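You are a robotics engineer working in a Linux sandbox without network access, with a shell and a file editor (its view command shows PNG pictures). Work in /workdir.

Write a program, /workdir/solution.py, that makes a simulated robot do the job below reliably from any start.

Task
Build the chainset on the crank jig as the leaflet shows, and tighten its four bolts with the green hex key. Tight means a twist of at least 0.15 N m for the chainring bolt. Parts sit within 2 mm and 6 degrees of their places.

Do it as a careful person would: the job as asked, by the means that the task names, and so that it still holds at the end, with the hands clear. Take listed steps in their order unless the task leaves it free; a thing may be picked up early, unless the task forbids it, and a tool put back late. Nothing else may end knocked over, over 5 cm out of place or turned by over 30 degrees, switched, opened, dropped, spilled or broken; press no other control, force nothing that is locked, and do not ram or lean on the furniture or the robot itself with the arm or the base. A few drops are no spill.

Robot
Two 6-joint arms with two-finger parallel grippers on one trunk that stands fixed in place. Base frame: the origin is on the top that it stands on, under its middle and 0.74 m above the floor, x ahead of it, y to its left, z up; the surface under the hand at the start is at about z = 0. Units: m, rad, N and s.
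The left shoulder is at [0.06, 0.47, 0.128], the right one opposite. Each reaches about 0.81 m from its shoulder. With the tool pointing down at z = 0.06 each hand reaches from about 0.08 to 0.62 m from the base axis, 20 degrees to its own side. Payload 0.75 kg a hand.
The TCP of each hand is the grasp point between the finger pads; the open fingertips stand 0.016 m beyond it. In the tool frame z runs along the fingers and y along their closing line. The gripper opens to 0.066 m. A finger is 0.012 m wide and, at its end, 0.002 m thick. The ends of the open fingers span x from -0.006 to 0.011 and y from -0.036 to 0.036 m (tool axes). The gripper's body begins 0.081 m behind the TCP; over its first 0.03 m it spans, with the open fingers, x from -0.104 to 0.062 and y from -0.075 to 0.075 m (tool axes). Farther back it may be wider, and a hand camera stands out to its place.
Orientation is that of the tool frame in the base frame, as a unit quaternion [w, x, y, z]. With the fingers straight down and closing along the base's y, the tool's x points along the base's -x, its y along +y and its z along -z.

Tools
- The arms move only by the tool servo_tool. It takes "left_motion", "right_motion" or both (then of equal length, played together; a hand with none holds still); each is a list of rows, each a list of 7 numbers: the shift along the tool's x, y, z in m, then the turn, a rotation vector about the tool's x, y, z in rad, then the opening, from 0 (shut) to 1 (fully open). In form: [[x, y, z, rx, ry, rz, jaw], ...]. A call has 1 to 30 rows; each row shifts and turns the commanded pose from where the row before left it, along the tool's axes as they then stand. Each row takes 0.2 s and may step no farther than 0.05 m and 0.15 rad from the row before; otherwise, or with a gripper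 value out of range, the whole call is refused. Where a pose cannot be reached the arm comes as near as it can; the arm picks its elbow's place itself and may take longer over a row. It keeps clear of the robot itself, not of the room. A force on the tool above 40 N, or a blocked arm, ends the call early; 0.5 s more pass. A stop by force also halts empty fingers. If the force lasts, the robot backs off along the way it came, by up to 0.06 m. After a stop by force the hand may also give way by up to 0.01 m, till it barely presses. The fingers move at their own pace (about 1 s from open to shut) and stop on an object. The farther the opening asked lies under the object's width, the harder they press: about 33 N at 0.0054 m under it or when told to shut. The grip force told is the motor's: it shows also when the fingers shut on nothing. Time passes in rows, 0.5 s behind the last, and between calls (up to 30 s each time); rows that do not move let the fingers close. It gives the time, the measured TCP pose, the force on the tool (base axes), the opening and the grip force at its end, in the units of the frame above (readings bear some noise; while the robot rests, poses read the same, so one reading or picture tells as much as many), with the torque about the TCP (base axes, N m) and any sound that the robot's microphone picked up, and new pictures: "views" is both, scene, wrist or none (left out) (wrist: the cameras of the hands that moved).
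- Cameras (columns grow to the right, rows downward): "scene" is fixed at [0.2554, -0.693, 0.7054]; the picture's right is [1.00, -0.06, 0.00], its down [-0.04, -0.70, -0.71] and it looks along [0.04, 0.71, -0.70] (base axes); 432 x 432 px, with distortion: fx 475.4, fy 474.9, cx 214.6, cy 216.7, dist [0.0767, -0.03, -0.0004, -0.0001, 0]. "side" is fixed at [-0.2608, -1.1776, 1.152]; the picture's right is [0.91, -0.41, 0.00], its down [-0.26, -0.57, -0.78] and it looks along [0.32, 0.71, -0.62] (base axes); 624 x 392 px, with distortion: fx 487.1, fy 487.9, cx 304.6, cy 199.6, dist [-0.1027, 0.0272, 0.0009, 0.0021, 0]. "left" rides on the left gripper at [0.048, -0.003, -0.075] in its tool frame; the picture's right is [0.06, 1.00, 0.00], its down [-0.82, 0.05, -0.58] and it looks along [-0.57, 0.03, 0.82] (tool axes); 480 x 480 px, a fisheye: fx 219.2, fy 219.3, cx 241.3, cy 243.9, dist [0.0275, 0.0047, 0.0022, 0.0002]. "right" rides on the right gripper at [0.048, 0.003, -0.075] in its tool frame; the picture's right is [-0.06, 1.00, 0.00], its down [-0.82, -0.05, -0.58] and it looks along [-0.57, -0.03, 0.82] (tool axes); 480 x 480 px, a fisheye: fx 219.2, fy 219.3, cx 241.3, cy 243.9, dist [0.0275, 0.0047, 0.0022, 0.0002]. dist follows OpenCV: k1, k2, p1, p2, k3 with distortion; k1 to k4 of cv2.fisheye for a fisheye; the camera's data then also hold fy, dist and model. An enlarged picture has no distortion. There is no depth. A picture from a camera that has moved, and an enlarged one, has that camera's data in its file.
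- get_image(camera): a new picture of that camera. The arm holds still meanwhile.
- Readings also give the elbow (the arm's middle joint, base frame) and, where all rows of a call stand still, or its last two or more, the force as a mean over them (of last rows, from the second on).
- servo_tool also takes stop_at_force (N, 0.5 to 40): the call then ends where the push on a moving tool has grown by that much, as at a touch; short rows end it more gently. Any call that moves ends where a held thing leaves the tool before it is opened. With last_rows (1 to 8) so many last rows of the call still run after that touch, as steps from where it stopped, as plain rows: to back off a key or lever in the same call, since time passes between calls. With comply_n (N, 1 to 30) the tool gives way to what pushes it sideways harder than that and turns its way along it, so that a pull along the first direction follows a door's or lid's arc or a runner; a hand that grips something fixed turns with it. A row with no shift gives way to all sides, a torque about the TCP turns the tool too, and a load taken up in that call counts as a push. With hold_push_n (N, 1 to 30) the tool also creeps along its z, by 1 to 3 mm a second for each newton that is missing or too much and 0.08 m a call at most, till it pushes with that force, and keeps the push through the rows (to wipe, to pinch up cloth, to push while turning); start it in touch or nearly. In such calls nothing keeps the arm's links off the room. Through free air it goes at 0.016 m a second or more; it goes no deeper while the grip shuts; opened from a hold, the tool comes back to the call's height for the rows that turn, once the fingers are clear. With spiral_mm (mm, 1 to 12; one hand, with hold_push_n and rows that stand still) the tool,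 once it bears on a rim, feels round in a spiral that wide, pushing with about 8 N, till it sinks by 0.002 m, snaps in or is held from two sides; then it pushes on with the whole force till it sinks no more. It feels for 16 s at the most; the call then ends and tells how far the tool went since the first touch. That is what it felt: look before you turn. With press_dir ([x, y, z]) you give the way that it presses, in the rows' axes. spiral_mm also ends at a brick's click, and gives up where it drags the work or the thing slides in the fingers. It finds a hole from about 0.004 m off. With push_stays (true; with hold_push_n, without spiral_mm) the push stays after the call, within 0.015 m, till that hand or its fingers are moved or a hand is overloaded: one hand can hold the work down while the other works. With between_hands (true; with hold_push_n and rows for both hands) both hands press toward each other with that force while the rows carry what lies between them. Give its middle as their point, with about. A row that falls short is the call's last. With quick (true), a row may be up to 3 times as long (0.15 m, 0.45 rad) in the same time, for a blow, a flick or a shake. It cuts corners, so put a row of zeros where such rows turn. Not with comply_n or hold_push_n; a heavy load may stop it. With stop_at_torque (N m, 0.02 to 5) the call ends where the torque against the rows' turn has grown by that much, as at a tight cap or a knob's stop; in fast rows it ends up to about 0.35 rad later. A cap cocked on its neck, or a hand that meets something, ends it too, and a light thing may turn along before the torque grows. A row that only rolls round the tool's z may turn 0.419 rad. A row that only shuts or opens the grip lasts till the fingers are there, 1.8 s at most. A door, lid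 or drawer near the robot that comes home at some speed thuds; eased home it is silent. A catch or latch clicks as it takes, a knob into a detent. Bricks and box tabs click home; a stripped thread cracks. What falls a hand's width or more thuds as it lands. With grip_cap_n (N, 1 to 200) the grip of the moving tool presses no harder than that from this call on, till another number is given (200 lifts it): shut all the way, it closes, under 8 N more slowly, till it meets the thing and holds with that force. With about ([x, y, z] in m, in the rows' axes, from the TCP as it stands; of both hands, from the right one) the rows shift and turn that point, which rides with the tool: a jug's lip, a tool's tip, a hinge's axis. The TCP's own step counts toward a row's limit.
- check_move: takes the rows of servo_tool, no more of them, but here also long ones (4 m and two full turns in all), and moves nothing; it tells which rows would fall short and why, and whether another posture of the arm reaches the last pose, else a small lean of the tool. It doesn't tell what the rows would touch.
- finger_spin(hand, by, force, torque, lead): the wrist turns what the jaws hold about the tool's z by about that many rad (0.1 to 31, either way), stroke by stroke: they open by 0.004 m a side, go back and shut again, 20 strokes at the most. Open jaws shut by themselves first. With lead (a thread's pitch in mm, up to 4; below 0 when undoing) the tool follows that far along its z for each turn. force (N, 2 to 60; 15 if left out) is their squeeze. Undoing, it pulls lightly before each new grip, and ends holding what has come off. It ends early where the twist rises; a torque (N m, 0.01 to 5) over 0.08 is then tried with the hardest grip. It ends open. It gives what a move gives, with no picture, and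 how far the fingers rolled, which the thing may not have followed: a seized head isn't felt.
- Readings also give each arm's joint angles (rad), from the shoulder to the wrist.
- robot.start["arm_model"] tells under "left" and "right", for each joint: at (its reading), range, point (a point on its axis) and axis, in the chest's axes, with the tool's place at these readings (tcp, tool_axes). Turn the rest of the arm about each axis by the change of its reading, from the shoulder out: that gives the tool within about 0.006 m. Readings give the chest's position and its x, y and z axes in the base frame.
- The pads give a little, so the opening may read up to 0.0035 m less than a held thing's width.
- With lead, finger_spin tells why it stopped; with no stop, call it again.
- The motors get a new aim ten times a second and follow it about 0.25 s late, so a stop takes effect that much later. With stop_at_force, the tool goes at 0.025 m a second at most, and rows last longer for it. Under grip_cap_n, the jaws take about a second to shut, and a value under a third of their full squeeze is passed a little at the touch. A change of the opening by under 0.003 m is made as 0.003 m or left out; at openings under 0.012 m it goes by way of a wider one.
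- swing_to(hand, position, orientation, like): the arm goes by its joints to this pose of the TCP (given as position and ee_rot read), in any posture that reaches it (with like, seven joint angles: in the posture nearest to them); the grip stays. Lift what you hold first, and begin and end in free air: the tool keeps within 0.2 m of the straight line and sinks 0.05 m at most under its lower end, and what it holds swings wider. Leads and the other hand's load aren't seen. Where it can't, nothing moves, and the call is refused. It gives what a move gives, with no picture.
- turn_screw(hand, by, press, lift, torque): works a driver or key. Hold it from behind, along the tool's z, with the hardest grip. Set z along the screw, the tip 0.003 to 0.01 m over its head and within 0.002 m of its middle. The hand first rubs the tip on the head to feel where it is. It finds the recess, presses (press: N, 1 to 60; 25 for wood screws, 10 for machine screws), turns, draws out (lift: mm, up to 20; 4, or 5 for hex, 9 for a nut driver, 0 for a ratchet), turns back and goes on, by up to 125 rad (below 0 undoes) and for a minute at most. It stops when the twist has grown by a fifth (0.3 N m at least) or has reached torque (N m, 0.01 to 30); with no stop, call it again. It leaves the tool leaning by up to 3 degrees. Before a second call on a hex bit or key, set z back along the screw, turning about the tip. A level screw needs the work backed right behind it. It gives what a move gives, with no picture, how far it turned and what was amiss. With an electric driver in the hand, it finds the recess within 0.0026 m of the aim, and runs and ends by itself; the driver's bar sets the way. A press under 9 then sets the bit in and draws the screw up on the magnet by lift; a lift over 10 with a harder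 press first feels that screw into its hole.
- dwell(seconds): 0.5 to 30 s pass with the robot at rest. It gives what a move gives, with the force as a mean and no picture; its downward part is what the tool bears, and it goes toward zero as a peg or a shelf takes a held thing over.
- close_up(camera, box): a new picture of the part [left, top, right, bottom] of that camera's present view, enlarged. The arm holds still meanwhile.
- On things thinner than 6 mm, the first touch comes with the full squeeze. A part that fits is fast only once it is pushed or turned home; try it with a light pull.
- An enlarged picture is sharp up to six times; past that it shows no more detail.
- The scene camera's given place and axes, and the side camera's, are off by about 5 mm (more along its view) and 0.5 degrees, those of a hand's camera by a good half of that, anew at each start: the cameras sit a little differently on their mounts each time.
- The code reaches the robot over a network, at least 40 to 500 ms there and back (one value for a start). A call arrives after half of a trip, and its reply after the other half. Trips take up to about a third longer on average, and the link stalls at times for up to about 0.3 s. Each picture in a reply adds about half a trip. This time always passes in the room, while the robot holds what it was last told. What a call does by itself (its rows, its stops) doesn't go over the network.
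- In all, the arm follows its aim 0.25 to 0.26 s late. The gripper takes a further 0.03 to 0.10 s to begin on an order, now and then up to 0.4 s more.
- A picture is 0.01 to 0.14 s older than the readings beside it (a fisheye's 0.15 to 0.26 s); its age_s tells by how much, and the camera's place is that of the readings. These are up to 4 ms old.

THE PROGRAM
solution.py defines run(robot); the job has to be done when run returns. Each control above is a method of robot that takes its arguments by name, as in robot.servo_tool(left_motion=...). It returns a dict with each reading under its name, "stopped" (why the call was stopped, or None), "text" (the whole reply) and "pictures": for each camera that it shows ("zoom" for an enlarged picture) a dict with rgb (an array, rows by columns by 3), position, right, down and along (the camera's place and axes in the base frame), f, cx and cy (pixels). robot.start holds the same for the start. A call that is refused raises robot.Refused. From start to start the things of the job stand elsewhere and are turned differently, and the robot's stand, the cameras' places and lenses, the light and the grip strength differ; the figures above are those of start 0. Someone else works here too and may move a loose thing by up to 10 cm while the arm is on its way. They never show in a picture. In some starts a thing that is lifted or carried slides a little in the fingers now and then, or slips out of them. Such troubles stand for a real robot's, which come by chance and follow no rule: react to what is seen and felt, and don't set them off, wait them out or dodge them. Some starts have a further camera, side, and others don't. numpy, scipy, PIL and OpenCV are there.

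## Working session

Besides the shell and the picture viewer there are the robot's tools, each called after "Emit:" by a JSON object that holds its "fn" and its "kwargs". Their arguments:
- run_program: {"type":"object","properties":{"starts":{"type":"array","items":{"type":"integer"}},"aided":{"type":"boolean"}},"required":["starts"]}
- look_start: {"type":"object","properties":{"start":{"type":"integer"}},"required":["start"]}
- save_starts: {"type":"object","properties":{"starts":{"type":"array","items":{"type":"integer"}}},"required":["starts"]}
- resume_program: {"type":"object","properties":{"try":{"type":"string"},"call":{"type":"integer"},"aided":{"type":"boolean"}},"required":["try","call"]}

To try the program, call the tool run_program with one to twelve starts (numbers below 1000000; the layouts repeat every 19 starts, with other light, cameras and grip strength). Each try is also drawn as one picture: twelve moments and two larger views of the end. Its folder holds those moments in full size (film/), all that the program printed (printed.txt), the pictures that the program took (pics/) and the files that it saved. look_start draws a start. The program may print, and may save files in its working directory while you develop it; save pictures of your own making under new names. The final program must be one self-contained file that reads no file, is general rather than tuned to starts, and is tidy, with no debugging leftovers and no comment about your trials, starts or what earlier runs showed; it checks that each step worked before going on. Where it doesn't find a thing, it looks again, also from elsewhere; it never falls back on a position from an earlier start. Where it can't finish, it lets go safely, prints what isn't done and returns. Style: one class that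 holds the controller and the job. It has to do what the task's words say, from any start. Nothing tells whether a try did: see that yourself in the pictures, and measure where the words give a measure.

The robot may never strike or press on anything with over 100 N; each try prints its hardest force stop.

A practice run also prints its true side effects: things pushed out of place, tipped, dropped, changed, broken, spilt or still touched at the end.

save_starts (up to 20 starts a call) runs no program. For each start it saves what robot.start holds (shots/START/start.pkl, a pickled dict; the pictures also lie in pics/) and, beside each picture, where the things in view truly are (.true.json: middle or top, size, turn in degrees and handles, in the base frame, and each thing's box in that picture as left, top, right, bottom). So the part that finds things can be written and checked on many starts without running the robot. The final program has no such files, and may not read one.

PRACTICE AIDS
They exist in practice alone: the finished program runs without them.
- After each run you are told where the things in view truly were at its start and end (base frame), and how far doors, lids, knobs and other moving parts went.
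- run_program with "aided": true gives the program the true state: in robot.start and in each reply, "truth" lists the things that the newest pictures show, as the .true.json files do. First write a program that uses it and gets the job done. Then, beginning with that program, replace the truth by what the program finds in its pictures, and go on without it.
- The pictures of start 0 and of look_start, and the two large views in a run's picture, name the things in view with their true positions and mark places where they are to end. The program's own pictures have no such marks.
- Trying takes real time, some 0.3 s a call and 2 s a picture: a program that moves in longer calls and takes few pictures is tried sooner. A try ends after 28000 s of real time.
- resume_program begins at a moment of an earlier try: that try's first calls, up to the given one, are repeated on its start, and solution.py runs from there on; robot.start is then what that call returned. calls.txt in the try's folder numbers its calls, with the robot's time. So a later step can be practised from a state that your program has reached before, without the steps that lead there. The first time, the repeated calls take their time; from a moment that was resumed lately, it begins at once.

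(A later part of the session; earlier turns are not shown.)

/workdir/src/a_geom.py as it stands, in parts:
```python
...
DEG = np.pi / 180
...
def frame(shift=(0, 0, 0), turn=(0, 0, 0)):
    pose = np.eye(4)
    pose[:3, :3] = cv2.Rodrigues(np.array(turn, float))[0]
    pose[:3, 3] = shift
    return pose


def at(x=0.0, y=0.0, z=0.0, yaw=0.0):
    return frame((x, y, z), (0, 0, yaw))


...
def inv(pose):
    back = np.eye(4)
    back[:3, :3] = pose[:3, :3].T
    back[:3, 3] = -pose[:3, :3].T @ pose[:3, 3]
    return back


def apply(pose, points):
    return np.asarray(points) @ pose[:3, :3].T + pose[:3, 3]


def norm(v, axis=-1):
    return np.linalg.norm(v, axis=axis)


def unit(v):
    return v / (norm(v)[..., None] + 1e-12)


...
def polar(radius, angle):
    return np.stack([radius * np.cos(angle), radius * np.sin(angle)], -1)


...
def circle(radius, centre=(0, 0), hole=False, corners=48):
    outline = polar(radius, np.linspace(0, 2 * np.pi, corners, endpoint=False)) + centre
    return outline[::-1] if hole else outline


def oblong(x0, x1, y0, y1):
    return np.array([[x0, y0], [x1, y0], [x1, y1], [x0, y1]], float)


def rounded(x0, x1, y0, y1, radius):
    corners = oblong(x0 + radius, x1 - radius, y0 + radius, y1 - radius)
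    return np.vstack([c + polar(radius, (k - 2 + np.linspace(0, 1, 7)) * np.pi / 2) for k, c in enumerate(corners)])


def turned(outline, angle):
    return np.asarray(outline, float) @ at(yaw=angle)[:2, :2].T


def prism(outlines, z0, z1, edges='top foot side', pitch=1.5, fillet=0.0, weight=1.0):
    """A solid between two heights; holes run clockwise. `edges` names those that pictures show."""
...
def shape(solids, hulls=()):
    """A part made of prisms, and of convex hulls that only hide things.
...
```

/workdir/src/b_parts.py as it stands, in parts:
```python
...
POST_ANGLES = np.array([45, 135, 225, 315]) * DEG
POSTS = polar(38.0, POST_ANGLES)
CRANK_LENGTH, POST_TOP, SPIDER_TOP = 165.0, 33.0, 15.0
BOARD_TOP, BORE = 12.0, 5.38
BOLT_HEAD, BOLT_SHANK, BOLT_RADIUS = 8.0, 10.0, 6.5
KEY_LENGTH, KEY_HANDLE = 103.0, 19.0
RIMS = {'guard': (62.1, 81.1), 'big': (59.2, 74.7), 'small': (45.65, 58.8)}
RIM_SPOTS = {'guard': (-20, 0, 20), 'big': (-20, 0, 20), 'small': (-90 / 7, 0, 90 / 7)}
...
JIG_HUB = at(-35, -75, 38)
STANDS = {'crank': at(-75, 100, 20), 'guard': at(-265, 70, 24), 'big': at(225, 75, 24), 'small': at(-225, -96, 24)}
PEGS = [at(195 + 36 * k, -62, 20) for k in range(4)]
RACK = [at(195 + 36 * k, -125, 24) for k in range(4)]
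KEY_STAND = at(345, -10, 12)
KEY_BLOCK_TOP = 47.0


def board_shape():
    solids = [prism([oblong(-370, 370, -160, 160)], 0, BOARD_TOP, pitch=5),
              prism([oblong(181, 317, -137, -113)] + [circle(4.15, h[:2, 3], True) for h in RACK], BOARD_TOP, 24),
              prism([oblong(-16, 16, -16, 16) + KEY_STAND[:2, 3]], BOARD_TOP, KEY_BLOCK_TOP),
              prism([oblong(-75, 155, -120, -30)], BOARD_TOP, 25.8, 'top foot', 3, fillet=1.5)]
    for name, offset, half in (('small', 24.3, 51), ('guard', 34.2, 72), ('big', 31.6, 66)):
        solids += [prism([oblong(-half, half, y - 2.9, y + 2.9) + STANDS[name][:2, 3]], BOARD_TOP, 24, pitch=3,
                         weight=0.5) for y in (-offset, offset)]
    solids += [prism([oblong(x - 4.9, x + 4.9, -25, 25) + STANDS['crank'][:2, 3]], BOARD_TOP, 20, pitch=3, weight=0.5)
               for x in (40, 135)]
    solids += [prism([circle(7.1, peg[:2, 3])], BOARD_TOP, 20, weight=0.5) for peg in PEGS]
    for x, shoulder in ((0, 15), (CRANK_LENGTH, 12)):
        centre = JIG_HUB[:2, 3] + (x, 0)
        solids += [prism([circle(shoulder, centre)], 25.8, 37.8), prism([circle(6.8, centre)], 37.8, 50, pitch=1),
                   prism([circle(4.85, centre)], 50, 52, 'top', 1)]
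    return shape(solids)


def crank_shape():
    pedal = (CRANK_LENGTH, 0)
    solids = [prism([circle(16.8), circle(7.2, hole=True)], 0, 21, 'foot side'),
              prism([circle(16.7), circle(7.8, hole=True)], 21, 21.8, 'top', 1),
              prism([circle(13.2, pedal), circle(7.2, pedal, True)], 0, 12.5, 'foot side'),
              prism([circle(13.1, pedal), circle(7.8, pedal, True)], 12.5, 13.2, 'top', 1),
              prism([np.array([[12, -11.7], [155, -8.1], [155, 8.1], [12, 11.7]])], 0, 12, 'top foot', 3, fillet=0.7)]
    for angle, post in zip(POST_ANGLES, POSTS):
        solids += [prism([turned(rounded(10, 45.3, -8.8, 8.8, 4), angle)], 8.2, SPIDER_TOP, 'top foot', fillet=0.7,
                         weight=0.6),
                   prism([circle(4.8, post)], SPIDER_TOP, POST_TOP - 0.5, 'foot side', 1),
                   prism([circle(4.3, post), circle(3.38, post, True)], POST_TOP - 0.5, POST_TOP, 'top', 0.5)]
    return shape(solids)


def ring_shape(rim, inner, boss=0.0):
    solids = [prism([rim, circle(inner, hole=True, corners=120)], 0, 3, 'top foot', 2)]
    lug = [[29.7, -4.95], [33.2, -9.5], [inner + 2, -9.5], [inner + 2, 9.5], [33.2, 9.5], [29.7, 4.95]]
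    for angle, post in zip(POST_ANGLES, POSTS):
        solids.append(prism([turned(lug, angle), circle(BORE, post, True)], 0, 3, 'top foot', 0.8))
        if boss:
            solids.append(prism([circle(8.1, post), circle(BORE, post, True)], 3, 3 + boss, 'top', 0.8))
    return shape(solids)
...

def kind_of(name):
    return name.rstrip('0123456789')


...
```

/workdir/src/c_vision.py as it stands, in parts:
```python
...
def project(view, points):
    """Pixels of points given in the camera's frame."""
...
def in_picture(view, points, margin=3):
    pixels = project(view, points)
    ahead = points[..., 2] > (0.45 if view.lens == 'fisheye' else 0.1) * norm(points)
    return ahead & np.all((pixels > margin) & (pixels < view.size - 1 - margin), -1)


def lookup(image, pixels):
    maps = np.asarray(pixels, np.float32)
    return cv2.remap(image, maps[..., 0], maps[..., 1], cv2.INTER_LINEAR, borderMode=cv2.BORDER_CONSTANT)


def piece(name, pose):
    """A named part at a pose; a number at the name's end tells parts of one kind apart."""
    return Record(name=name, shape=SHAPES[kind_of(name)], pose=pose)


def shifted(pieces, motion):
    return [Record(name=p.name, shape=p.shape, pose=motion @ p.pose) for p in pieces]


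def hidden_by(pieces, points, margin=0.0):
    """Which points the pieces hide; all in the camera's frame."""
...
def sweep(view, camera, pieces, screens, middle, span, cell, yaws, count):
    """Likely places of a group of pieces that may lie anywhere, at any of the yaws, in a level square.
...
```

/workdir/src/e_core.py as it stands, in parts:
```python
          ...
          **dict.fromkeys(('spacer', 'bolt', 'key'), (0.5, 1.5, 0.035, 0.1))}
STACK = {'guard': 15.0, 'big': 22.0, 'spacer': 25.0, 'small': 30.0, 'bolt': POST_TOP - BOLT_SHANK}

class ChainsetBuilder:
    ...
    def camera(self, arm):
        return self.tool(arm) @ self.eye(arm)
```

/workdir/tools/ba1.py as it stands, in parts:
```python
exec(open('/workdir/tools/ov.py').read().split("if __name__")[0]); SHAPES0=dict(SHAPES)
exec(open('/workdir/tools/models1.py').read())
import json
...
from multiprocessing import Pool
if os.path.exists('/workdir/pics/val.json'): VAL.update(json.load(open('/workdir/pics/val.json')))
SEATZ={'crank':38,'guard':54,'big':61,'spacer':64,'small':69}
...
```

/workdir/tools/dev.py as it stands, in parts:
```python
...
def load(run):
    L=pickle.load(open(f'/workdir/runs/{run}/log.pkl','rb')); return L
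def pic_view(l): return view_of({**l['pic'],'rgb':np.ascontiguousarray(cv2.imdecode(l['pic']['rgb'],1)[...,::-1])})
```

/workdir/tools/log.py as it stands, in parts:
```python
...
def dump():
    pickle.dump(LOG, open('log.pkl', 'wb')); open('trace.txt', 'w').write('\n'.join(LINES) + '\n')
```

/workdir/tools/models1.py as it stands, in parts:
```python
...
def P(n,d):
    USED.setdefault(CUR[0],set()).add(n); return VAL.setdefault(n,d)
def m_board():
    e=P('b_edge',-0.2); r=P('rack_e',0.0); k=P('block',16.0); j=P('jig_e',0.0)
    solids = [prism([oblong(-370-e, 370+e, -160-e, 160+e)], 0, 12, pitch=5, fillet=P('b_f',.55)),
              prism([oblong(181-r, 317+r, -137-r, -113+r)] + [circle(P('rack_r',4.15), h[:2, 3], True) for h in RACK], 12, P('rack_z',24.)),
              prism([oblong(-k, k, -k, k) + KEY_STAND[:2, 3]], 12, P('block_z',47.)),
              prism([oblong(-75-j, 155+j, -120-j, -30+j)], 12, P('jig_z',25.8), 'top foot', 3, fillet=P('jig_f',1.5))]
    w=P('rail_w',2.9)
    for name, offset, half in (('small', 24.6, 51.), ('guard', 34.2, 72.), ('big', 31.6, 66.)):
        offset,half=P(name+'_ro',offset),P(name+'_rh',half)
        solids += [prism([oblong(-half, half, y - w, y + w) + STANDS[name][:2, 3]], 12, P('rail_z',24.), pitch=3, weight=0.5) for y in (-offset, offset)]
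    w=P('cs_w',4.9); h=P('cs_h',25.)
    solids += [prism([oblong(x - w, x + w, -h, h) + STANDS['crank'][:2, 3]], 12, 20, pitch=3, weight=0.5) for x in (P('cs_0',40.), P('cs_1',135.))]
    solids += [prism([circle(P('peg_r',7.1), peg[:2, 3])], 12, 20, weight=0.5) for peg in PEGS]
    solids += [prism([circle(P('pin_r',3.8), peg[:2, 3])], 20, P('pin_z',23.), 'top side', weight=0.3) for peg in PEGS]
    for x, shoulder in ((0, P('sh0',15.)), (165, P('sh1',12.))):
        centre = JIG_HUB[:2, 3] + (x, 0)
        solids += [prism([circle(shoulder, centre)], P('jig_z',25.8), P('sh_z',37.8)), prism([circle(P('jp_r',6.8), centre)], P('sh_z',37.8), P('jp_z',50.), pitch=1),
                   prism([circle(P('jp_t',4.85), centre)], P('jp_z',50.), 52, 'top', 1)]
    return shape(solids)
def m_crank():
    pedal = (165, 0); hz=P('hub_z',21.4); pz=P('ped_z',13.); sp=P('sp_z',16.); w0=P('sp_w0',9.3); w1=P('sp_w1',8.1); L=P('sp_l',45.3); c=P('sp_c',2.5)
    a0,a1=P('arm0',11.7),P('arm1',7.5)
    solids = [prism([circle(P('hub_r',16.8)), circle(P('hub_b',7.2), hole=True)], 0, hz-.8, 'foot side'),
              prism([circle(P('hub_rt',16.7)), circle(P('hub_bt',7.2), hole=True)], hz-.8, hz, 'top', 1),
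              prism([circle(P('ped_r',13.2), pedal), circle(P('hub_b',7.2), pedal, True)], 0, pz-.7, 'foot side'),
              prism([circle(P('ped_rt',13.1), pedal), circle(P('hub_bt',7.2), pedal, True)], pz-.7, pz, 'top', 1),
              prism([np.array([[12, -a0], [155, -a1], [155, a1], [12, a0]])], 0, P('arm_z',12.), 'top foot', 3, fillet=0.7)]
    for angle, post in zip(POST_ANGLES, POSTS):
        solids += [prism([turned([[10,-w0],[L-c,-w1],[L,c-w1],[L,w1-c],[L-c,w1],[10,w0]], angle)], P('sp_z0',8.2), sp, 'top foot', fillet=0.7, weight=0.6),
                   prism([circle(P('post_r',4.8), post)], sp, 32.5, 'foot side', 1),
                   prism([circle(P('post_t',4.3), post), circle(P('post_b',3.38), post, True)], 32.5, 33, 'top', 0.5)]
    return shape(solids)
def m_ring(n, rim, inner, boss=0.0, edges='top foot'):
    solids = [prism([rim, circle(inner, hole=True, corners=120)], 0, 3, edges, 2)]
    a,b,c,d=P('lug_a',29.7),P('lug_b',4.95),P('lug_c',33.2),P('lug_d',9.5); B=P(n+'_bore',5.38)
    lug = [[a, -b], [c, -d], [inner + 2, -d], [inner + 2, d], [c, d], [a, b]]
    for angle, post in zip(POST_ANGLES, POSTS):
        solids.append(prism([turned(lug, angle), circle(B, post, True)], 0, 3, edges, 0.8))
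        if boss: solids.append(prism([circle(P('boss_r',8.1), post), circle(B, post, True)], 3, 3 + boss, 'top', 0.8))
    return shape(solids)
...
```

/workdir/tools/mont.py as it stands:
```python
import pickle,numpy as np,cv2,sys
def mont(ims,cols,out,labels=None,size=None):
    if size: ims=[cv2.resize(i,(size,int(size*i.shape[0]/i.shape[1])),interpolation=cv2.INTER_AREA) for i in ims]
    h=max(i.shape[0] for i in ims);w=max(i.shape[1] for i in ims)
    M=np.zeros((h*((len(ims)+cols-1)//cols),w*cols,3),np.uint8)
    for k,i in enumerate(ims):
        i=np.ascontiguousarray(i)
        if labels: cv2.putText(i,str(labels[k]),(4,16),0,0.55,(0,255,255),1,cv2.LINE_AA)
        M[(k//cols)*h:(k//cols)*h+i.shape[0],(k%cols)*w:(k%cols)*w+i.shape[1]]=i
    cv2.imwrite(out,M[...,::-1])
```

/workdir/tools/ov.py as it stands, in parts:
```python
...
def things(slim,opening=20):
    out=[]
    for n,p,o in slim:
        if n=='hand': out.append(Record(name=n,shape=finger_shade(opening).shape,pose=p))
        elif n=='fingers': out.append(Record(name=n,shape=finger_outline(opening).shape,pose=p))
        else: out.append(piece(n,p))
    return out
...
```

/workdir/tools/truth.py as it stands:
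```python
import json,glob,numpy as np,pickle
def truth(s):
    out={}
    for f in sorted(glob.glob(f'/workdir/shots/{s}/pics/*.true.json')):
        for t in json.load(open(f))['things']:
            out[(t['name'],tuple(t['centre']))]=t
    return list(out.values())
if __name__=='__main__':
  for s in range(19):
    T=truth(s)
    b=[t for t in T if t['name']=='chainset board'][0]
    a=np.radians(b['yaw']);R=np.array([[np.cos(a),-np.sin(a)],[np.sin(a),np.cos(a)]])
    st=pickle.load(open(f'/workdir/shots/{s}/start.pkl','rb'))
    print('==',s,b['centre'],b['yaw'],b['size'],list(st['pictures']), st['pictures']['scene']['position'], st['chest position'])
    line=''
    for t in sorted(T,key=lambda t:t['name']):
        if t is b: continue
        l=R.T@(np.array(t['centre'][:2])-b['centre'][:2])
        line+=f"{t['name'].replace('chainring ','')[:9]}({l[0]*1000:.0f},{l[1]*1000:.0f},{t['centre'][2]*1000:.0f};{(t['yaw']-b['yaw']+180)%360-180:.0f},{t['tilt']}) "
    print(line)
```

View /workdir/pics/ov.png

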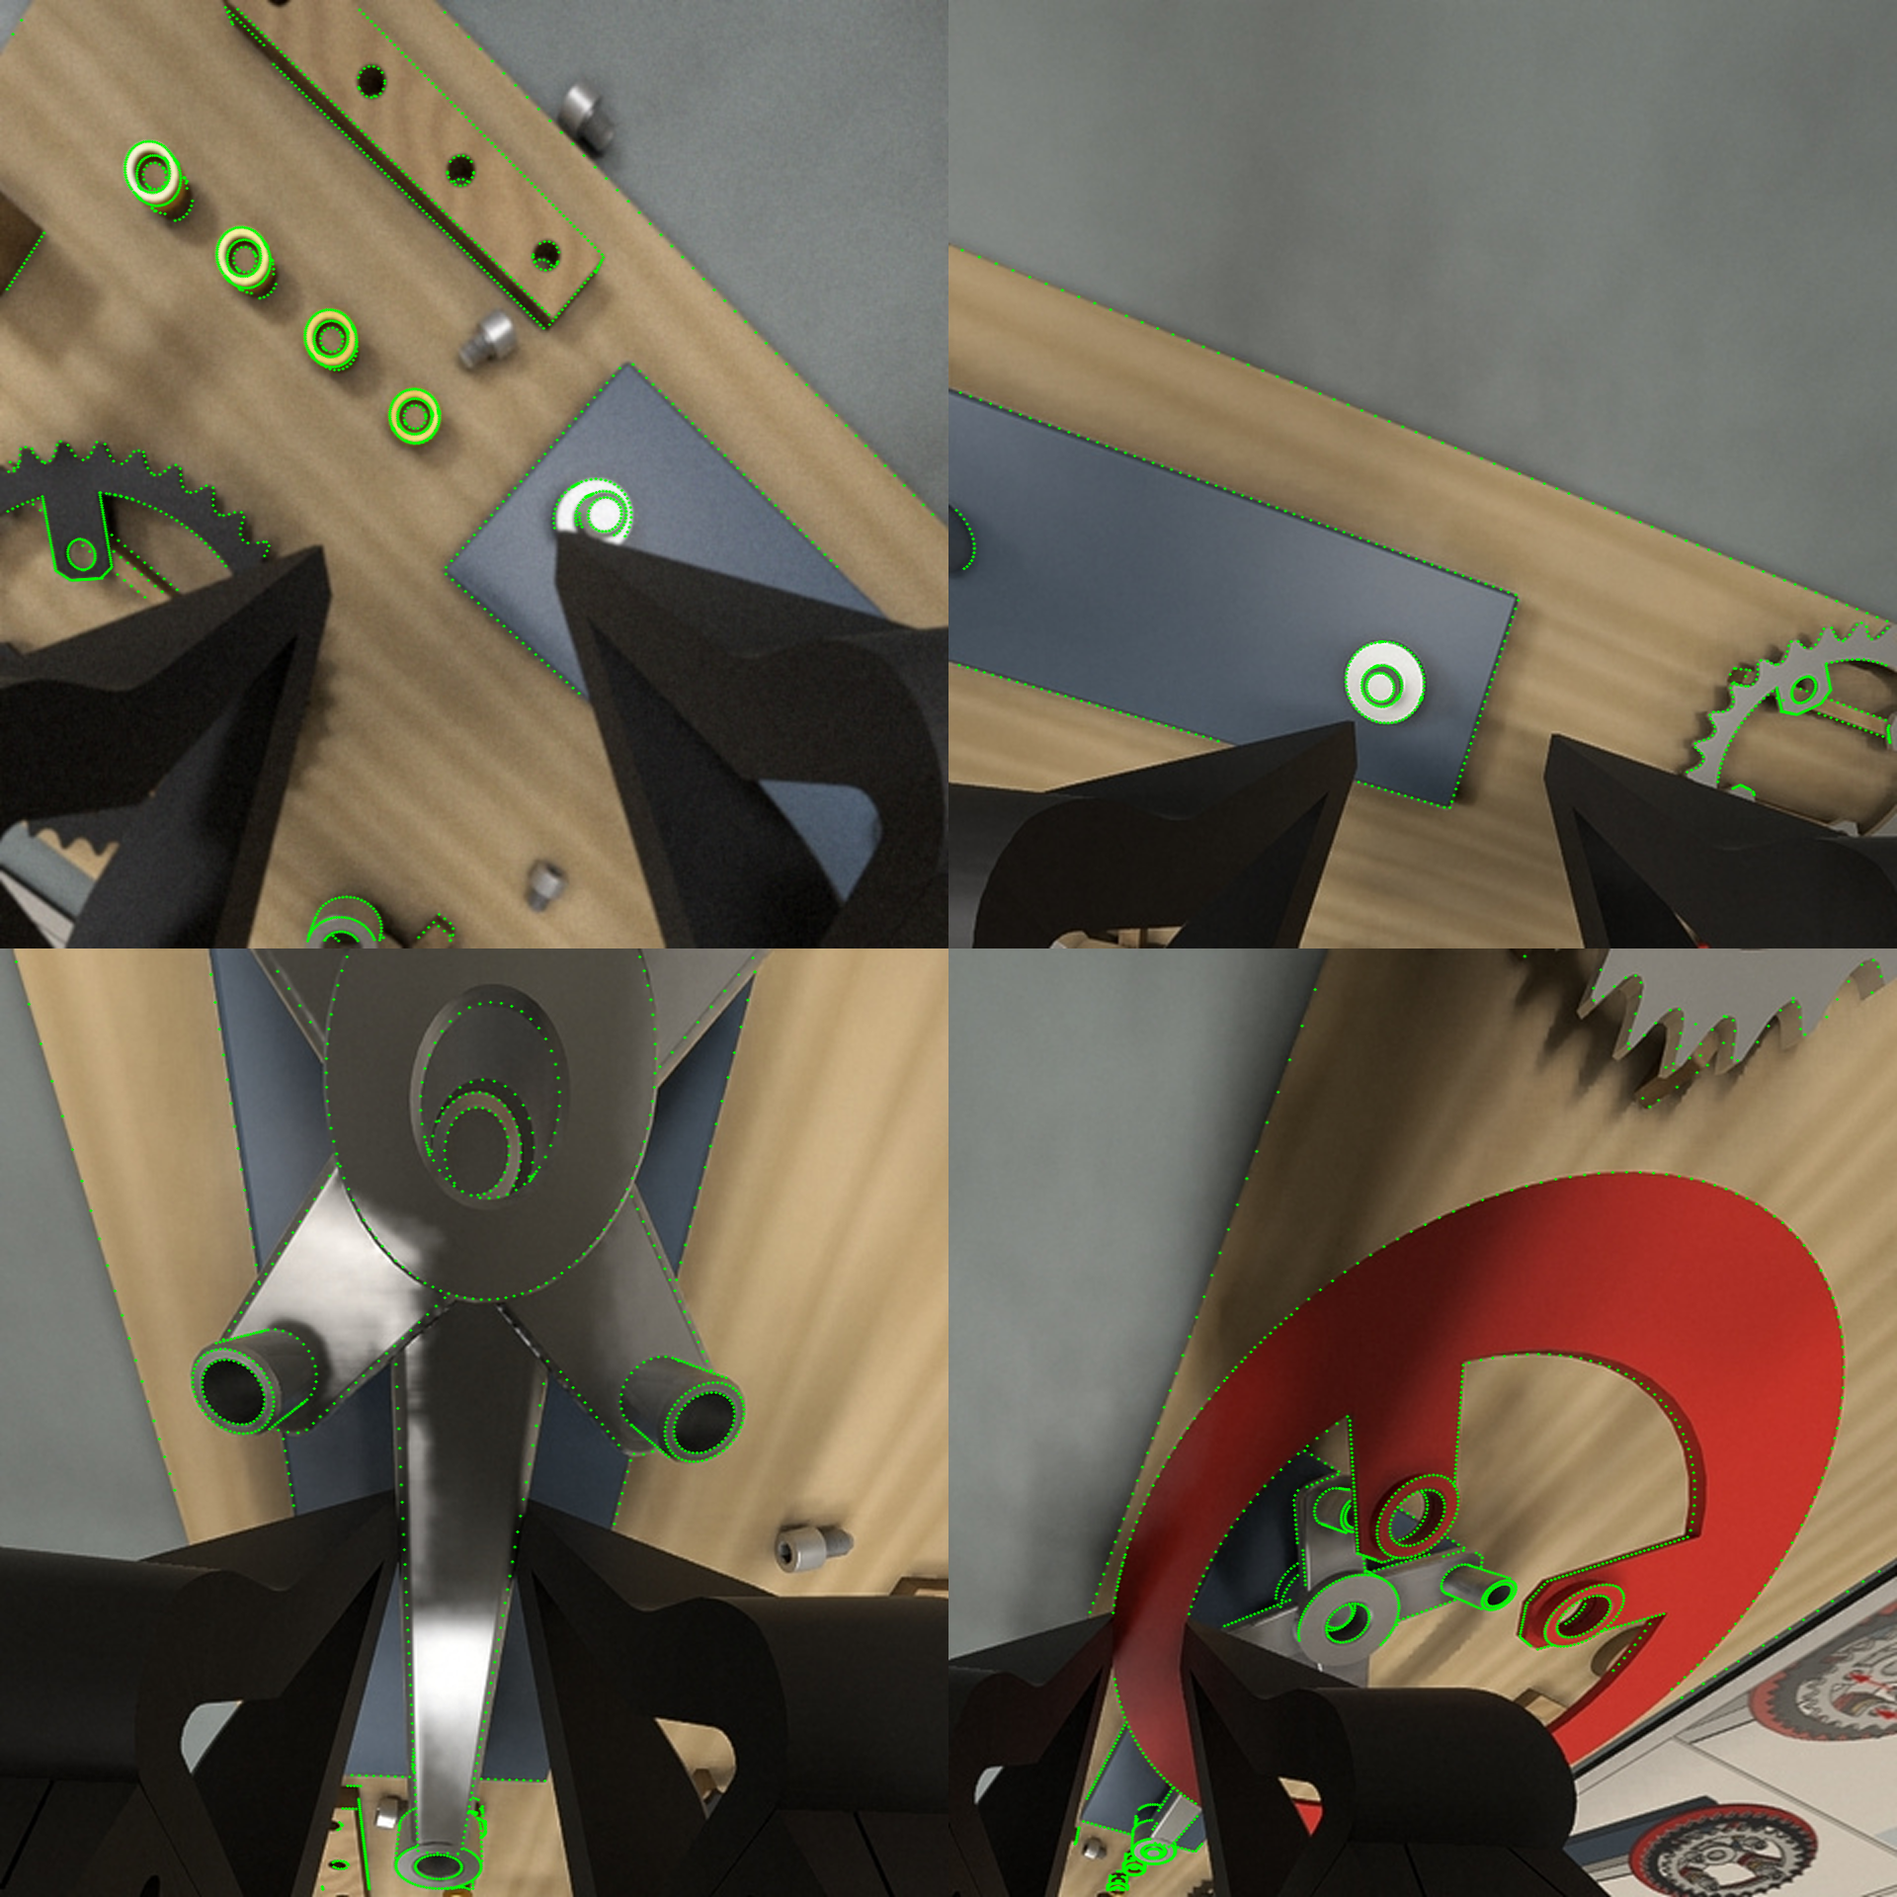

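```bash
cd /workdir && python3 - <<'E'
import json
p='tools/models1.py'; s=open(p).read()
a=s.index("def m_crank"); b=s.index("def m_ring")
s=s[:a]+'''def m_crank():
    pedal = (165, 0); hz=P('hub_z',22.); pz=P('ped_z',13.6); sp=16; w0=P('sp_w0',8.8); w1=P('sp_w1',8.8); L=P('sp_l',45.3); c=P('sp_c',2.5)
    a0,a1=P('arm0',11.7),P('arm1',8.1); bv=P('bevel',1.0); B=P('hub_b',7.2); BT=P('hub_bt',7.8)
    solids = [prism([circle(P('hub_r',16.8)), circle(B, hole=True)], 0, hz-.7), prism([circle(P('hub_r',16.8)), circle(BT, hole=True)], hz-.7, hz, 'top', 1),
              prism([circle(P('ped_r',13.2), pedal), circle(B, pedal, True)], 0, pz)]
    solids += [prism([np.array([[12, i-a0], [155, i-a1], [155, a1-i], [12, a0-i]])], z0, z1, e, 3, weight=.6) for i,z0,z1,e in ((0,1,11,'top foot'),(bv,11,12,'top'))]
    for angle, post in zip(POST_ANGLES, POSTS):
        solids += [prism([turned([[10,i-w0],[L-c,i-w1],[L-i,c-w1],[L-i,w1-c],[L-c,w1-i],[10,w0-i]], angle)], z0, z1, e, weight=0.4) for i,z0,z1,e in ((0,P('sp_z0',8.2),15.3,'top foot'),(P('sp_bv',.7),15.3,16,'top'))]
        solids += [prism([circle(P('post_r',4.8), post)], sp, 32.5, 'foot side', 1),
                   prism([circle(P('post_t',4.3), post), circle(P('post_b',3.38), post, True)], 32.5, 33, 'top', 0.5)]
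    return shape(solids)
'''+s[b:]
s=s.replace("fillet=P('jig_f',1.5)","fillet=0.7").replace("fillet=P('b_f',.55)","fillet=1.0")
open(p,'w').write(s)
v=json.load(open('pics/val.json'))
for k in 'jig_f b_f sp_z arm_z hub_rt ped_rt t_a t_b'.split(): v.pop(k)
v.update(arm0=12.3,arm1=7.9,hub_bt=7.8,hub_z=21.9,sp_w0=9.7,sp_w1=8.2,sp_z0=8.5,jig_z=25.6,cs_w=4.8,hub_r=16.7)
json.dump(v,open('pics/val.json','w'))
E
export OMP_NUM_THREADS=1 OPENBLAS_NUM_THREADS=1; (python3 tools/ba1.py "[(2,1.5),(1.5,1.5),(1.5,1.2),(1.2,1.2),(1.2,1),(1,1)]" > pics/ba.out 2>&1 &) ; python3 - <<'E'
exec(open('/workdir/tools/dev.py').read())
L=load('009_start0'); P={l['n']:l for l in L if l['kind']=='close_up'}
def crop(n,x,y,h=35): return cv2.resize(pic_view(P[n]).rgb[y-h:y+h,x-h:x+h],(480,480),interpolation=cv2.INTER_CUBIC)
ims=[crop(37,412,303),crop(7,247,172),crop(7,298,58),crop(50,398,327)]
cv2.imwrite('pics/ov.png',np.hstack(ims)[...,::-1])
E
```

```text
(no output)
```

View /workdir/pics/ov.png

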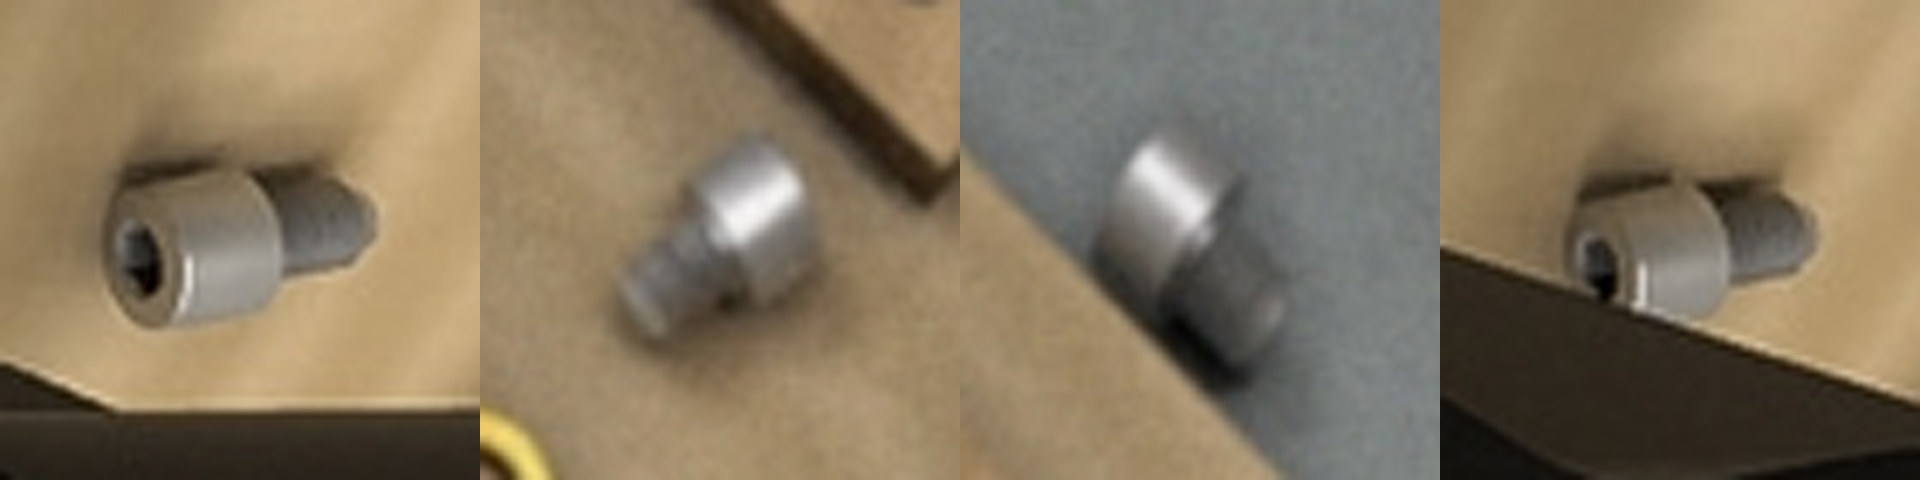

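```bash
cd /workdir && sleep 100; cat pics/ba.out
```

```text
222
0 rms 0.6449104071076391 hit 0.7285873488096349 maxstep 0.3766438146846242
1 rms 0.631195696826002 hit 0.7309633861932295 maxstep 0.23034687061599007
2 rms 0.5853657405833873 hit 0.7095804368478786 maxstep 0.12194357441365043
3 rms 0.5799409353363875 hit 0.7098483048659738 maxstep 0.08118743749175099
```

```bash
cd /workdir && cat pics/ba.out | tail -2
```

```text
3 rms 0.5799409353363875 hit 0.7098483048659738 maxstep 0.08118743749175099
4 rms 0.5524652145916193 hit 0.6890449649504753 maxstep 0.14186843196171559
```

```bash
cd /workdir && sleep 15; cat pics/ba.out | tail -2
```

```text
5 rms 0.5451718115651706 hit 0.6909747901630372 maxstep 0.17274504118056072
b_edge -0.65(0.01); rack_e -0.34(0.02); block 15.87(0.02); jig_e -0.16(0.01); rack_r 4.07(0.04); rack_z 23.75(0.04); block_z 46.76(0.06); jig_z 25.44(0.04); rail_w 2.82(0.02); small_ro 24.34(0.04); small_rh 51.07(0.08); rail_z 23.53(0.04); guard_ro 34.04(0.04); guard_rh 71.09(0.21); big_ro 31.40(0.04); big_rh 65.73(0.17); cs_w 4.26(0.04); cs_h 24.84(0.08); cs_0 40.23(0.09); cs_1 135.31(0.06); peg_r 7.18(0.01); pin_r 3.62(0.01); pin_z 22.71(0.06); sh0 14.69(0.03); sh1 11.77(0.03); sh_z 37.99(0.10); jp_r 6.86(0.01); jp_z 49.54(0.05); jp_t 4.83(0.01); hub_z 21.78(0.02); ped_z 12.87(0.04); sp_w0 10.30(0.01); sp_w1 8.04(0.01); sp_l 45.79(0.09); sp_c 3.17(0.10); arm0 12.26(0.02); arm1 7.64(0.02); hub_r 16.61(0.00); hub_b 7.13(0.00); hub_bt 8.13(0.00); ped_r 13.31(0.02); sp_z0 8.07(0.08); post_r 4.98(0.00); post_t 4.41(0.00); post_b 3.39(0.00); g_out 80.96(0.01); g_in 61.67(0.01); lug_a 29.48(0.01); lug_b 4.90(0.02); lug_c 33.08(0.01); lug_d 9.50(0.00); guard_bore 5.30(0.01); boss_r 7.85(0.01); b_root 68.88(0.02); b_tip 75.07(0.02); t_c 0.43(0.00); t_u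 0.13(0.00); t_v 0.37(0.00); b_in 58.94(0.01); big_bore 5.27(0.01); s_root 52.79(0.03); s_tip 58.85(0.03); s_in 45.49(0.02); small_bore 5.31(0.01); sp_out 8.12(0.00); sp_in 5.80(0.00); bevel 1.35(0.02); sp_bv 0.91(0.01); t_a 0.17(31.62); t_b 0.27(31.62)
```

```bash
cd /workdir && python3 - <<'E'
p='src/b_parts.py'; s=open(p).read()
a=s.index("def board_shape"); b=s.index("def kind_of")
s=s[:a]+'''def board_shape():
    rack = [oblong(181.3, 316.7, -136.7, -113.3)] + [circle(4.1, (195 + 36 * k, -125), True) for k in range(4)]
    solids = [prism([oblong(-369.4, 369.4, -159.4, 159.4)], 0, BOARD_TOP, pitch=5, fillet=1.0),
              prism(rack, BOARD_TOP, 23.8),
              prism([oblong(-15.9, 15.9, -15.9, 15.9) + KEY_STAND[:2, 3]], BOARD_TOP, KEY_BLOCK_TOP),
              prism([oblong(-74.85, 154.85, -119.85, -30.15)], BOARD_TOP, 25.5, 'top foot', 3, fillet=0.7)]
    for name, offset, half in (('small', 24.35, 51), ('guard', 34.05, 71), ('big', 31.4, 65.7)):
        solids += [prism([oblong(-half, half, y - 2.8, y + 2.8) + STANDS[name][:2, 3]], BOARD_TOP, 23.6, pitch=3,
                         weight=0.5) for y in (-offset, offset)]
    solids += [prism([oblong(x - 4.5, x + 4.5, -24.8, 24.8) + STANDS['crank'][:2, 3]], BOARD_TOP, 19.8, pitch=3,
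                     weight=0.5) for x in (40.1, 135.1)]
    for peg in PEGS:
        solids += [prism([circle(7.18, peg[:2, 3])], BOARD_TOP, 20, weight=0.5),
                   prism([circle(3.62, peg[:2, 3])], 20, 22.7, 'top side', weight=0.3)]
    for x, shoulder in ((0, 14.7), (CRANK_LENGTH, 11.75)):
        centre = JIG_HUB[:2, 3] + (x, 0)
        solids += [prism([circle(shoulder, centre)], 25.5, 37.9), prism([circle(6.85, centre)], 37.9, 49.6, pitch=1),
                   prism([circle(4.83, centre)], 49.6, 52, 'top', 1)]
    return shape(solids)


def crank_shape():
    pedal = (CRANK_LENGTH, 0)
    solids = [prism([circle(16.6), circle(7.13, hole=True)], 0, 21.1),
              prism([circle(16.6), circle(8.13, hole=True)], 21.1, 21.8, 'top', 1),
              prism([circle(13.3, pedal), circle(7.13, pedal, True)], 0, 12.9),
              prism([mirrored([(12, 12.26), (155, 7.64)])], 1, 11, 'top foot', 3, weight=0.6),
              prism([mirrored([(12, 10.9), (155, 6.3)])], 11, 12, 'top', 3, weight=0.6)]
    for angle, post in zip(POST_ANGLES, POSTS):
        solids += [prism([turned(mirrored([(10, 10.3), (42.6, 8.05), (45.8, 4.9)]), angle)], 8.1, 15.3, 'top foot',
                         weight=0.4),
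                   prism([turned(mirrored([(10, 9.4), (42.6, 7.15), (44.9, 4.9)]), angle)], 15.3, SPIDER_TOP, 'top',
                         weight=0.4),
                   prism([circle(4.98, post)], SPIDER_TOP, POST_TOP - 0.5, 'foot side', 1),
                   prism([circle(4.4, post), circle(3.4, post, True)], POST_TOP - 0.5, POST_TOP, 'top', 0.5)]
    return shape(solids)


def ring_shape(rim, inner, boss=0.0):
    solids = [prism([rim, circle(inner, hole=True, corners=120)], 0, 3, 'top foot', 2)]
    lug = mirrored([(29.5, 4.9), (33.1, 9.5), (inner + 2, 9.5)])
    for angle, post in zip(POST_ANGLES, POSTS):
        solids.append(prism([turned(lug, angle), circle(BORE, post, True)], 0, 3, 'top foot', 0.8))
        if boss:
            solids.append(prism([circle(7.85, post), circle(BORE, post, True)], 3, 3 + boss, 'top', 0.8))
    return shape(solids)


def toothed(count, root, tip):
    along = np.array([0, 0.17, 0.27, 0.43, 0.57, 0.73, 0.83])
    rise = np.array([0, 0.13, 0.37, 1, 1, 0.37, 0.13])
    angles = (np.arange(count)[:, None] + along).ravel() * 2 * np.pi / count
    return polar(np.tile(root + rise * (tip - root), count), angles)


SHAPES = {
    'board': board_shape(),
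    'crank': crank_shape(),
    'guard': ring_shape(circle(80.96, corners=120), 61.7, boss=4),
    'big': ring_shape(toothed(36, 68.88, 75.05), 58.95),
    'small': ring_shape(toothed(28, 52.8, 58.85), 45.5),
    'spacer': shape([prism([circle(8.25), circle(BORE, hole=True)], 0.3, 4.5, 'foot side', 0.7, weight=0.4),
                     prism([circle(8.15), circle(5.8, hole=True)], 4.5, 5, 'top', 0.7)]),
    'bolt': shape([prism([circle(3.85)], 0, BOLT_SHANK, 'foot side', 0.5, fillet=0.9, weight=0.7),
                   prism([circle(BOLT_RADIUS)], BOLT_SHANK, BOLT_SHANK + BOLT_HEAD, pitch=0.5, fillet=0.55)]),
    'key': shape([prism([circle(3.0)], 0, KEY_LENGTH - KEY_HANDLE, 'foot side', 1),
                  prism([rounded(-7.9, 7.9, -34.8, 34.8, 4.5)], KEY_LENGTH - KEY_HANDLE, KEY_LENGTH, 'top foot',
                        fillet=4.5)]),
}
LYING = frame((-11, 0, BOLT_RADIUS), (0, np.pi / 2, 0))


'''+s[b:]
s=s.replace("165.0, 33.0, 15.0","165.0, 33.0, 16.0").replace("12.0, 5.38","12.0, 5.3").replace("KEY_BLOCK_TOP = 47.0","KEY_BLOCK_TOP = 46.8").replace("RACK = [at(195 + 36 * k, -125, 24) for k in range(4)]\n","")
s=s.replace("RIMS = {'guard': (62.1, 81.1), 'big': (59.2, 74.7), 'small': (45.65, 58.8)}","RIMS = {'guard': (61.8, 81.0), 'big': (59.0, 74.7), 'small': (45.5, 58.6)}")
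open(p,'w').write(s)
p='src/a_geom.py'; s=open(p).read()
s=s.replace('''def turned(outline''','''def mirrored(half):
    """An outline that is alike on both sides of the x axis, from its upper corners."""
    return np.vstack([np.multiply(half, (1, -1)), half[::-1]])


def turned(outline''')
open(p,'w').write(s)
p='src/e_core.py'; s=open(p).read()
s=s.replace("STACK = {'guard': 15.0, 'big': 22.0, 'spacer': 25.0, 'small': 30.0, 'bolt': POST_TOP - BOLT_SHANK}","STACK = {'guard': 16.0, 'big': 23.0, 'spacer': 26.0, 'small': 31.0, 'bolt': 24.0}")
open(p,'w').write(s)
p='tools/models1.py'; s=open(p).read()
open(p,'w').write("RACK = [at(195 + 36 * k, -125, 24) for k in range(4)]\n"+s)
E
cat > tools/t10.py <<'E'
# bolt sweep test on wide pictures
exec(open('/workdir/tools/ov.py').read().split("if __name__")[0])
from truth import truth
obs=pickle.load(open('/workdir/pics/obs.pkl','rb'))
def bolts(s):
    T=truth(s); b=[t for t in T if t['name']=='chainset board'][0]; B=inv(at(b['centre'][0]*1e3,b['centre'][1]*1e3,0,b['yaw']*DEG))
    return np.array([apply(B,np.array(t['centre'])*1e3) for t in T if 'bolt' in t['name']])
for o in obs:
    if o['n']>20: continue
    v=pic_view(o['pic']); tb=bolts(int(o['run'][-1])); cam=o['cam']
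    scr=[piece(n,p[0]) for n,p in o['parts'].items()]+shifted(things(o['hands'],o['op']),cam)
    vis=in_picture(v,apply(inv(cam),tb),10)&~hidden_by(shifted(scr,inv(cam)),apply(inv(cam),tb))
    t=time.time(); mid=cam[:3,3]+cam[:3,2]*(18.5-cam[2,3])/cam[2,2]
    R=sweep(v,cam,[piece('bolt',at(z=12)@LYING)],scr,mid,200,.8,np.arange(0,360,15)*DEG,6)
    def d(p):
        q=np.r_[p[:2,3],18.5]; q2=cam[:3,3]+(q-cam[:3,3])*(cam[2,3]-6.5)/(cam[2,3]-18.5); return min(norm(tb-q).min(),norm(tb-q2).min())
    print(o['run'],o['n'],'vis',vis.sum(),'z %.0f'%cam[2,3],' '.join('%.2f%s'%(s,'*' if d(p)<9 else '') for s,p in R),'t %.1f'%(time.time()-t))
E
python3 tools/t10.py
```

```text
009_start0 4 vis 3 z 221 0.36 0.33 0.32 0.31 0.31 0.30 t 1.1
009_start0 7 vis 3 z 232 0.30* 0.28 0.23 0.23 0.22 0.22 t 1.1
009_start0 10 vis 1 z 231 0.28 0.28 0.28 0.27 0.27 0.26 t 1.1
009_start0 13 vis 1 z 221 0.40 0.40 0.34 0.33 0.33 0.32 t 1.1
009_start0 16 vis 1 z 231 0.27* 0.25* 0.21 0.20 0.18 0.18* t 1.0
009_start0 19 vis 0 z 229 0.25 0.25 0.24 0.21 0.20 0.20 t 1.1
009_start1 4 vis 3 z 224 0.43 0.35 0.34 0.33 0.33 0.32 t 1.1
009_start1 7 vis 1 z 233 0.33* 0.26* 0.26 0.24 0.24* 0.23 t 1.1
009_start1 10 vis 0 z 235 0.38 0.28 0.27 0.27 0.26 0.26 t 1.1
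009_start1 13 vis 3 z 220 0.43 0.43* 0.32 0.30 0.30* 0.30 t 1.0
009_start1 16 vis 2 z 231 0.29* 0.27 0.25* 0.20 0.20 0.19* t 0.9
009_start1 19 vis 2 z 226 0.38* 0.26* 0.26* 0.24* 0.24 0.23 t 0.9
009_start2 4 vis 4 z 230 0.59 0.52 0.47 0.45 0.42 0.40 t 0.9
009_start2 7 vis 2 z 232 0.30* 0.28 0.26* 0.26 0.25* 0.23 t 0.9
009_start2 10 vis 1 z 234 0.34 0.33 0.28* 0.27 0.27 0.27 t 0.9
009_start2 13 vis 3 z 220 0.40 0.38 0.36 0.35 0.32 0.31 t 1.0
009_start2 16 vis 0 z 232 0.26 0.21 0.20 0.20 0.19 0.18 t 1.0
009_start2 19 vis 0 z 229 0.24 0.24 0.23 0.18 0.18 0.17 t 1.1
009_start3 4 vis 3 z 220 0.53 0.47* 0.47 0.47 0.47 0.45 t 1.1
009_start3 7 vis 2 z 231 0.29* 0.28 0.24 0.23 0.21 0.20 t 1.1
009_start3 10 vis 1 z 230 0.34 0.30 0.30 0.29 0.28 0.27 t 1.1
009_start3 13 vis 1 z 223 0.36 0.33 0.32 0.32 0.32 0.32 t 1.1
009_start3 16 vis 0 z 236 0.27 0.25 0.24 0.24 0.23 0.22 t 1.0
009_start3 19 vis 1 z 232 0.27 0.27* 0.22 0.22 0.22* 0.20 t 1.0
```

```bash
cd /workdir && cat > tools/t11.py <<'E'
exec(open('/workdir/tools/t10.py').read().split("for o in obs")[0])
def specks(view,camera,screens,dbg=None):
    ticks=np.arange(-300,301,1.5)
    grid=np.dstack([*np.meshgrid(ticks,ticks),np.zeros((len(ticks),)*2)])+np.r_[camera[:2,3],BOARD_TOP+1]
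    seen=apply(inv(camera),grid)
    colours=lookup(cv2.GaussianBlur(view.rgb,(0,0),1),project(view,seen))
    free=in_picture(view,seen)&(norm(seen)<1.6*camera[2,3])
    free[free]=~hidden_by(shifted(screens,inv(camera)),seen[free])
    free=cv2.erode(free.astype(np.uint8),np.ones((5,5)))
    ch=np.log(colours+12.)-np.log(cv2.medianBlur(colours,27)+12.)
    lum=ch.mean(2)
    odd=np.hypot(norm(ch-lum[...,None])/.06,np.where(lum>0,lum/.15,lum/.6))
    odd=(odd**2/(1+odd**2)*free).astype(np.float32)
    sc=cv2.GaussianBlur(odd,(0,0),2.5)-cv2.GaussianBlur(odd,(0,0),9)/(cv2.GaussianBlur(free.astype(np.float32),(0,0),9)+.05)
    tops=np.argwhere((sc==cv2.dilate(sc,np.ones((13,13))))&(sc>.15))
    if dbg is not None: dbg+= [colours[60:-60,60:-60],np.dstack([(odd*255).astype(np.uint8)]*3)[60:-60,60:-60]]
    return sorted([(sc[r,c],grid[r,c]) for r,c in tops],key=lambda t:-t[0])
dbg=[]
for o in obs:
    if o['n']>20: continue
    v=pic_view(o['pic']); tb=bolts(int(o['run'][-1])); cam=o['cam']
    scr=[piece(n,p[0]) for n,p in o['parts'].items()]+shifted(things(o['hands'],o['op']),cam)
    vis=in_picture(v,apply(inv(cam),tb),10)&~hidden_by(shifted(scr,inv(cam)),apply(inv(cam),tb))&(norm(tb-cam[:3,3])<1.55*cam[2,3])
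    t=time.time(); R=specks(v,cam,scr,dbg)
    def d(q): return norm(np.cross(unit(q-cam[:3,3]),tb-cam[:3,3])).min()
    print(o['run'],o['n'],'vis',vis.sum(),' '.join('%.2f%s'%(s,'*' if d(p)<9 else '') for s,p in R[:8]),'t %.1f'%(time.time()-t))
cv2.imwrite('pics/ov.png',np.vstack([np.hstack(dbg[i:i+6]) for i in range(0,24,6)])[...,::-1])
E
python3 tools/t11.py
```

```text
009_start0 4 vis 3 0.59* 0.52* 0.52 0.36 0.31* 0.29 0.29 0.27 t 0.8
009_start0 7 vis 3 0.56* 0.51* 0.31* 0.25 0.25 0.24 0.23 0.23 t 0.4
009_start0 10 vis 1 0.46 0.46 0.43 0.36 0.36 0.34* 0.34 0.33 t 0.5
009_start0 13 vis 0 0.58 0.42 0.39 0.33 0.33 0.33 0.32 0.32 t 0.8
009_start0 16 vis 1 0.48* 0.33 0.31 0.31 0.31 0.31 0.31 0.30 t 0.4
009_start0 19 vis 0 0.36 0.35 0.31 0.29 0.29 0.28 0.27 0.26 t 0.4
009_start1 4 vis 3 0.56* 0.52 0.39 0.35* 0.35 0.33 0.31 0.31 t 0.7
009_start1 7 vis 1 0.38* 0.28 0.26 0.23 0.23 0.22 0.22 0.21 t 0.3
009_start1 10 vis 0 0.47 0.40 0.39 0.37 0.36 0.34 0.32 0.31 t 0.4
009_start1 13 vis 1 0.59 0.44 0.37 0.34* 0.34 0.34 0.33 0.33 t 0.6
009_start1 16 vis 2 0.53* 0.44* 0.34 0.32 0.32 0.30 0.30 0.29 t 0.3
009_start1 19 vis 2 0.59* 0.38 0.34 0.34 0.32 0.30 0.28 0.28 t 0.3
009_start2 4 vis 4 0.63* 0.52* 0.50 0.48 0.46 0.41 0.35 0.33 t 0.7
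009_start2 7 vis 2 0.60* 0.33* 0.32 0.30 0.27 0.24 0.24 0.22 t 0.3
009_start2 10 vis 1 0.54* 0.47 0.44 0.41 0.40 0.38 0.31 0.31 t 0.4
009_start2 13 vis 0 0.59 0.42 0.37 0.36 0.35 0.34 0.33 0.32 t 0.6
009_start2 16 vis 0 0.36 0.36 0.31 0.31 0.29 0.29 0.27 0.25 t 0.3
009_start2 19 vis 0 0.35 0.33 0.32 0.29 0.28 0.27 0.27 0.27 t 0.3
009_start3 4 vis 3 0.55* 0.47 0.41* 0.41* 0.38 0.31 0.29 0.26 t 0.8
009_start3 7 vis 2 0.49* 0.29 0.27 0.25 0.25 0.24 0.23 0.22 t 0.4
009_start3 10 vis 1 0.48* 0.47 0.41 0.40 0.38 0.36 0.32 0.31 t 0.5
009_start3 13 vis 0 0.58 0.45 0.38 0.37 0.36 0.35 0.35 0.34 t 0.8
009_start3 16 vis 0 0.36 0.36 0.34 0.34 0.32 0.32 0.31 0.31 t 0.4
009_start3 19 vis 1 0.42 0.40 0.35 0.32* 0.31 0.31 0.30 0.30 t 0.4
```

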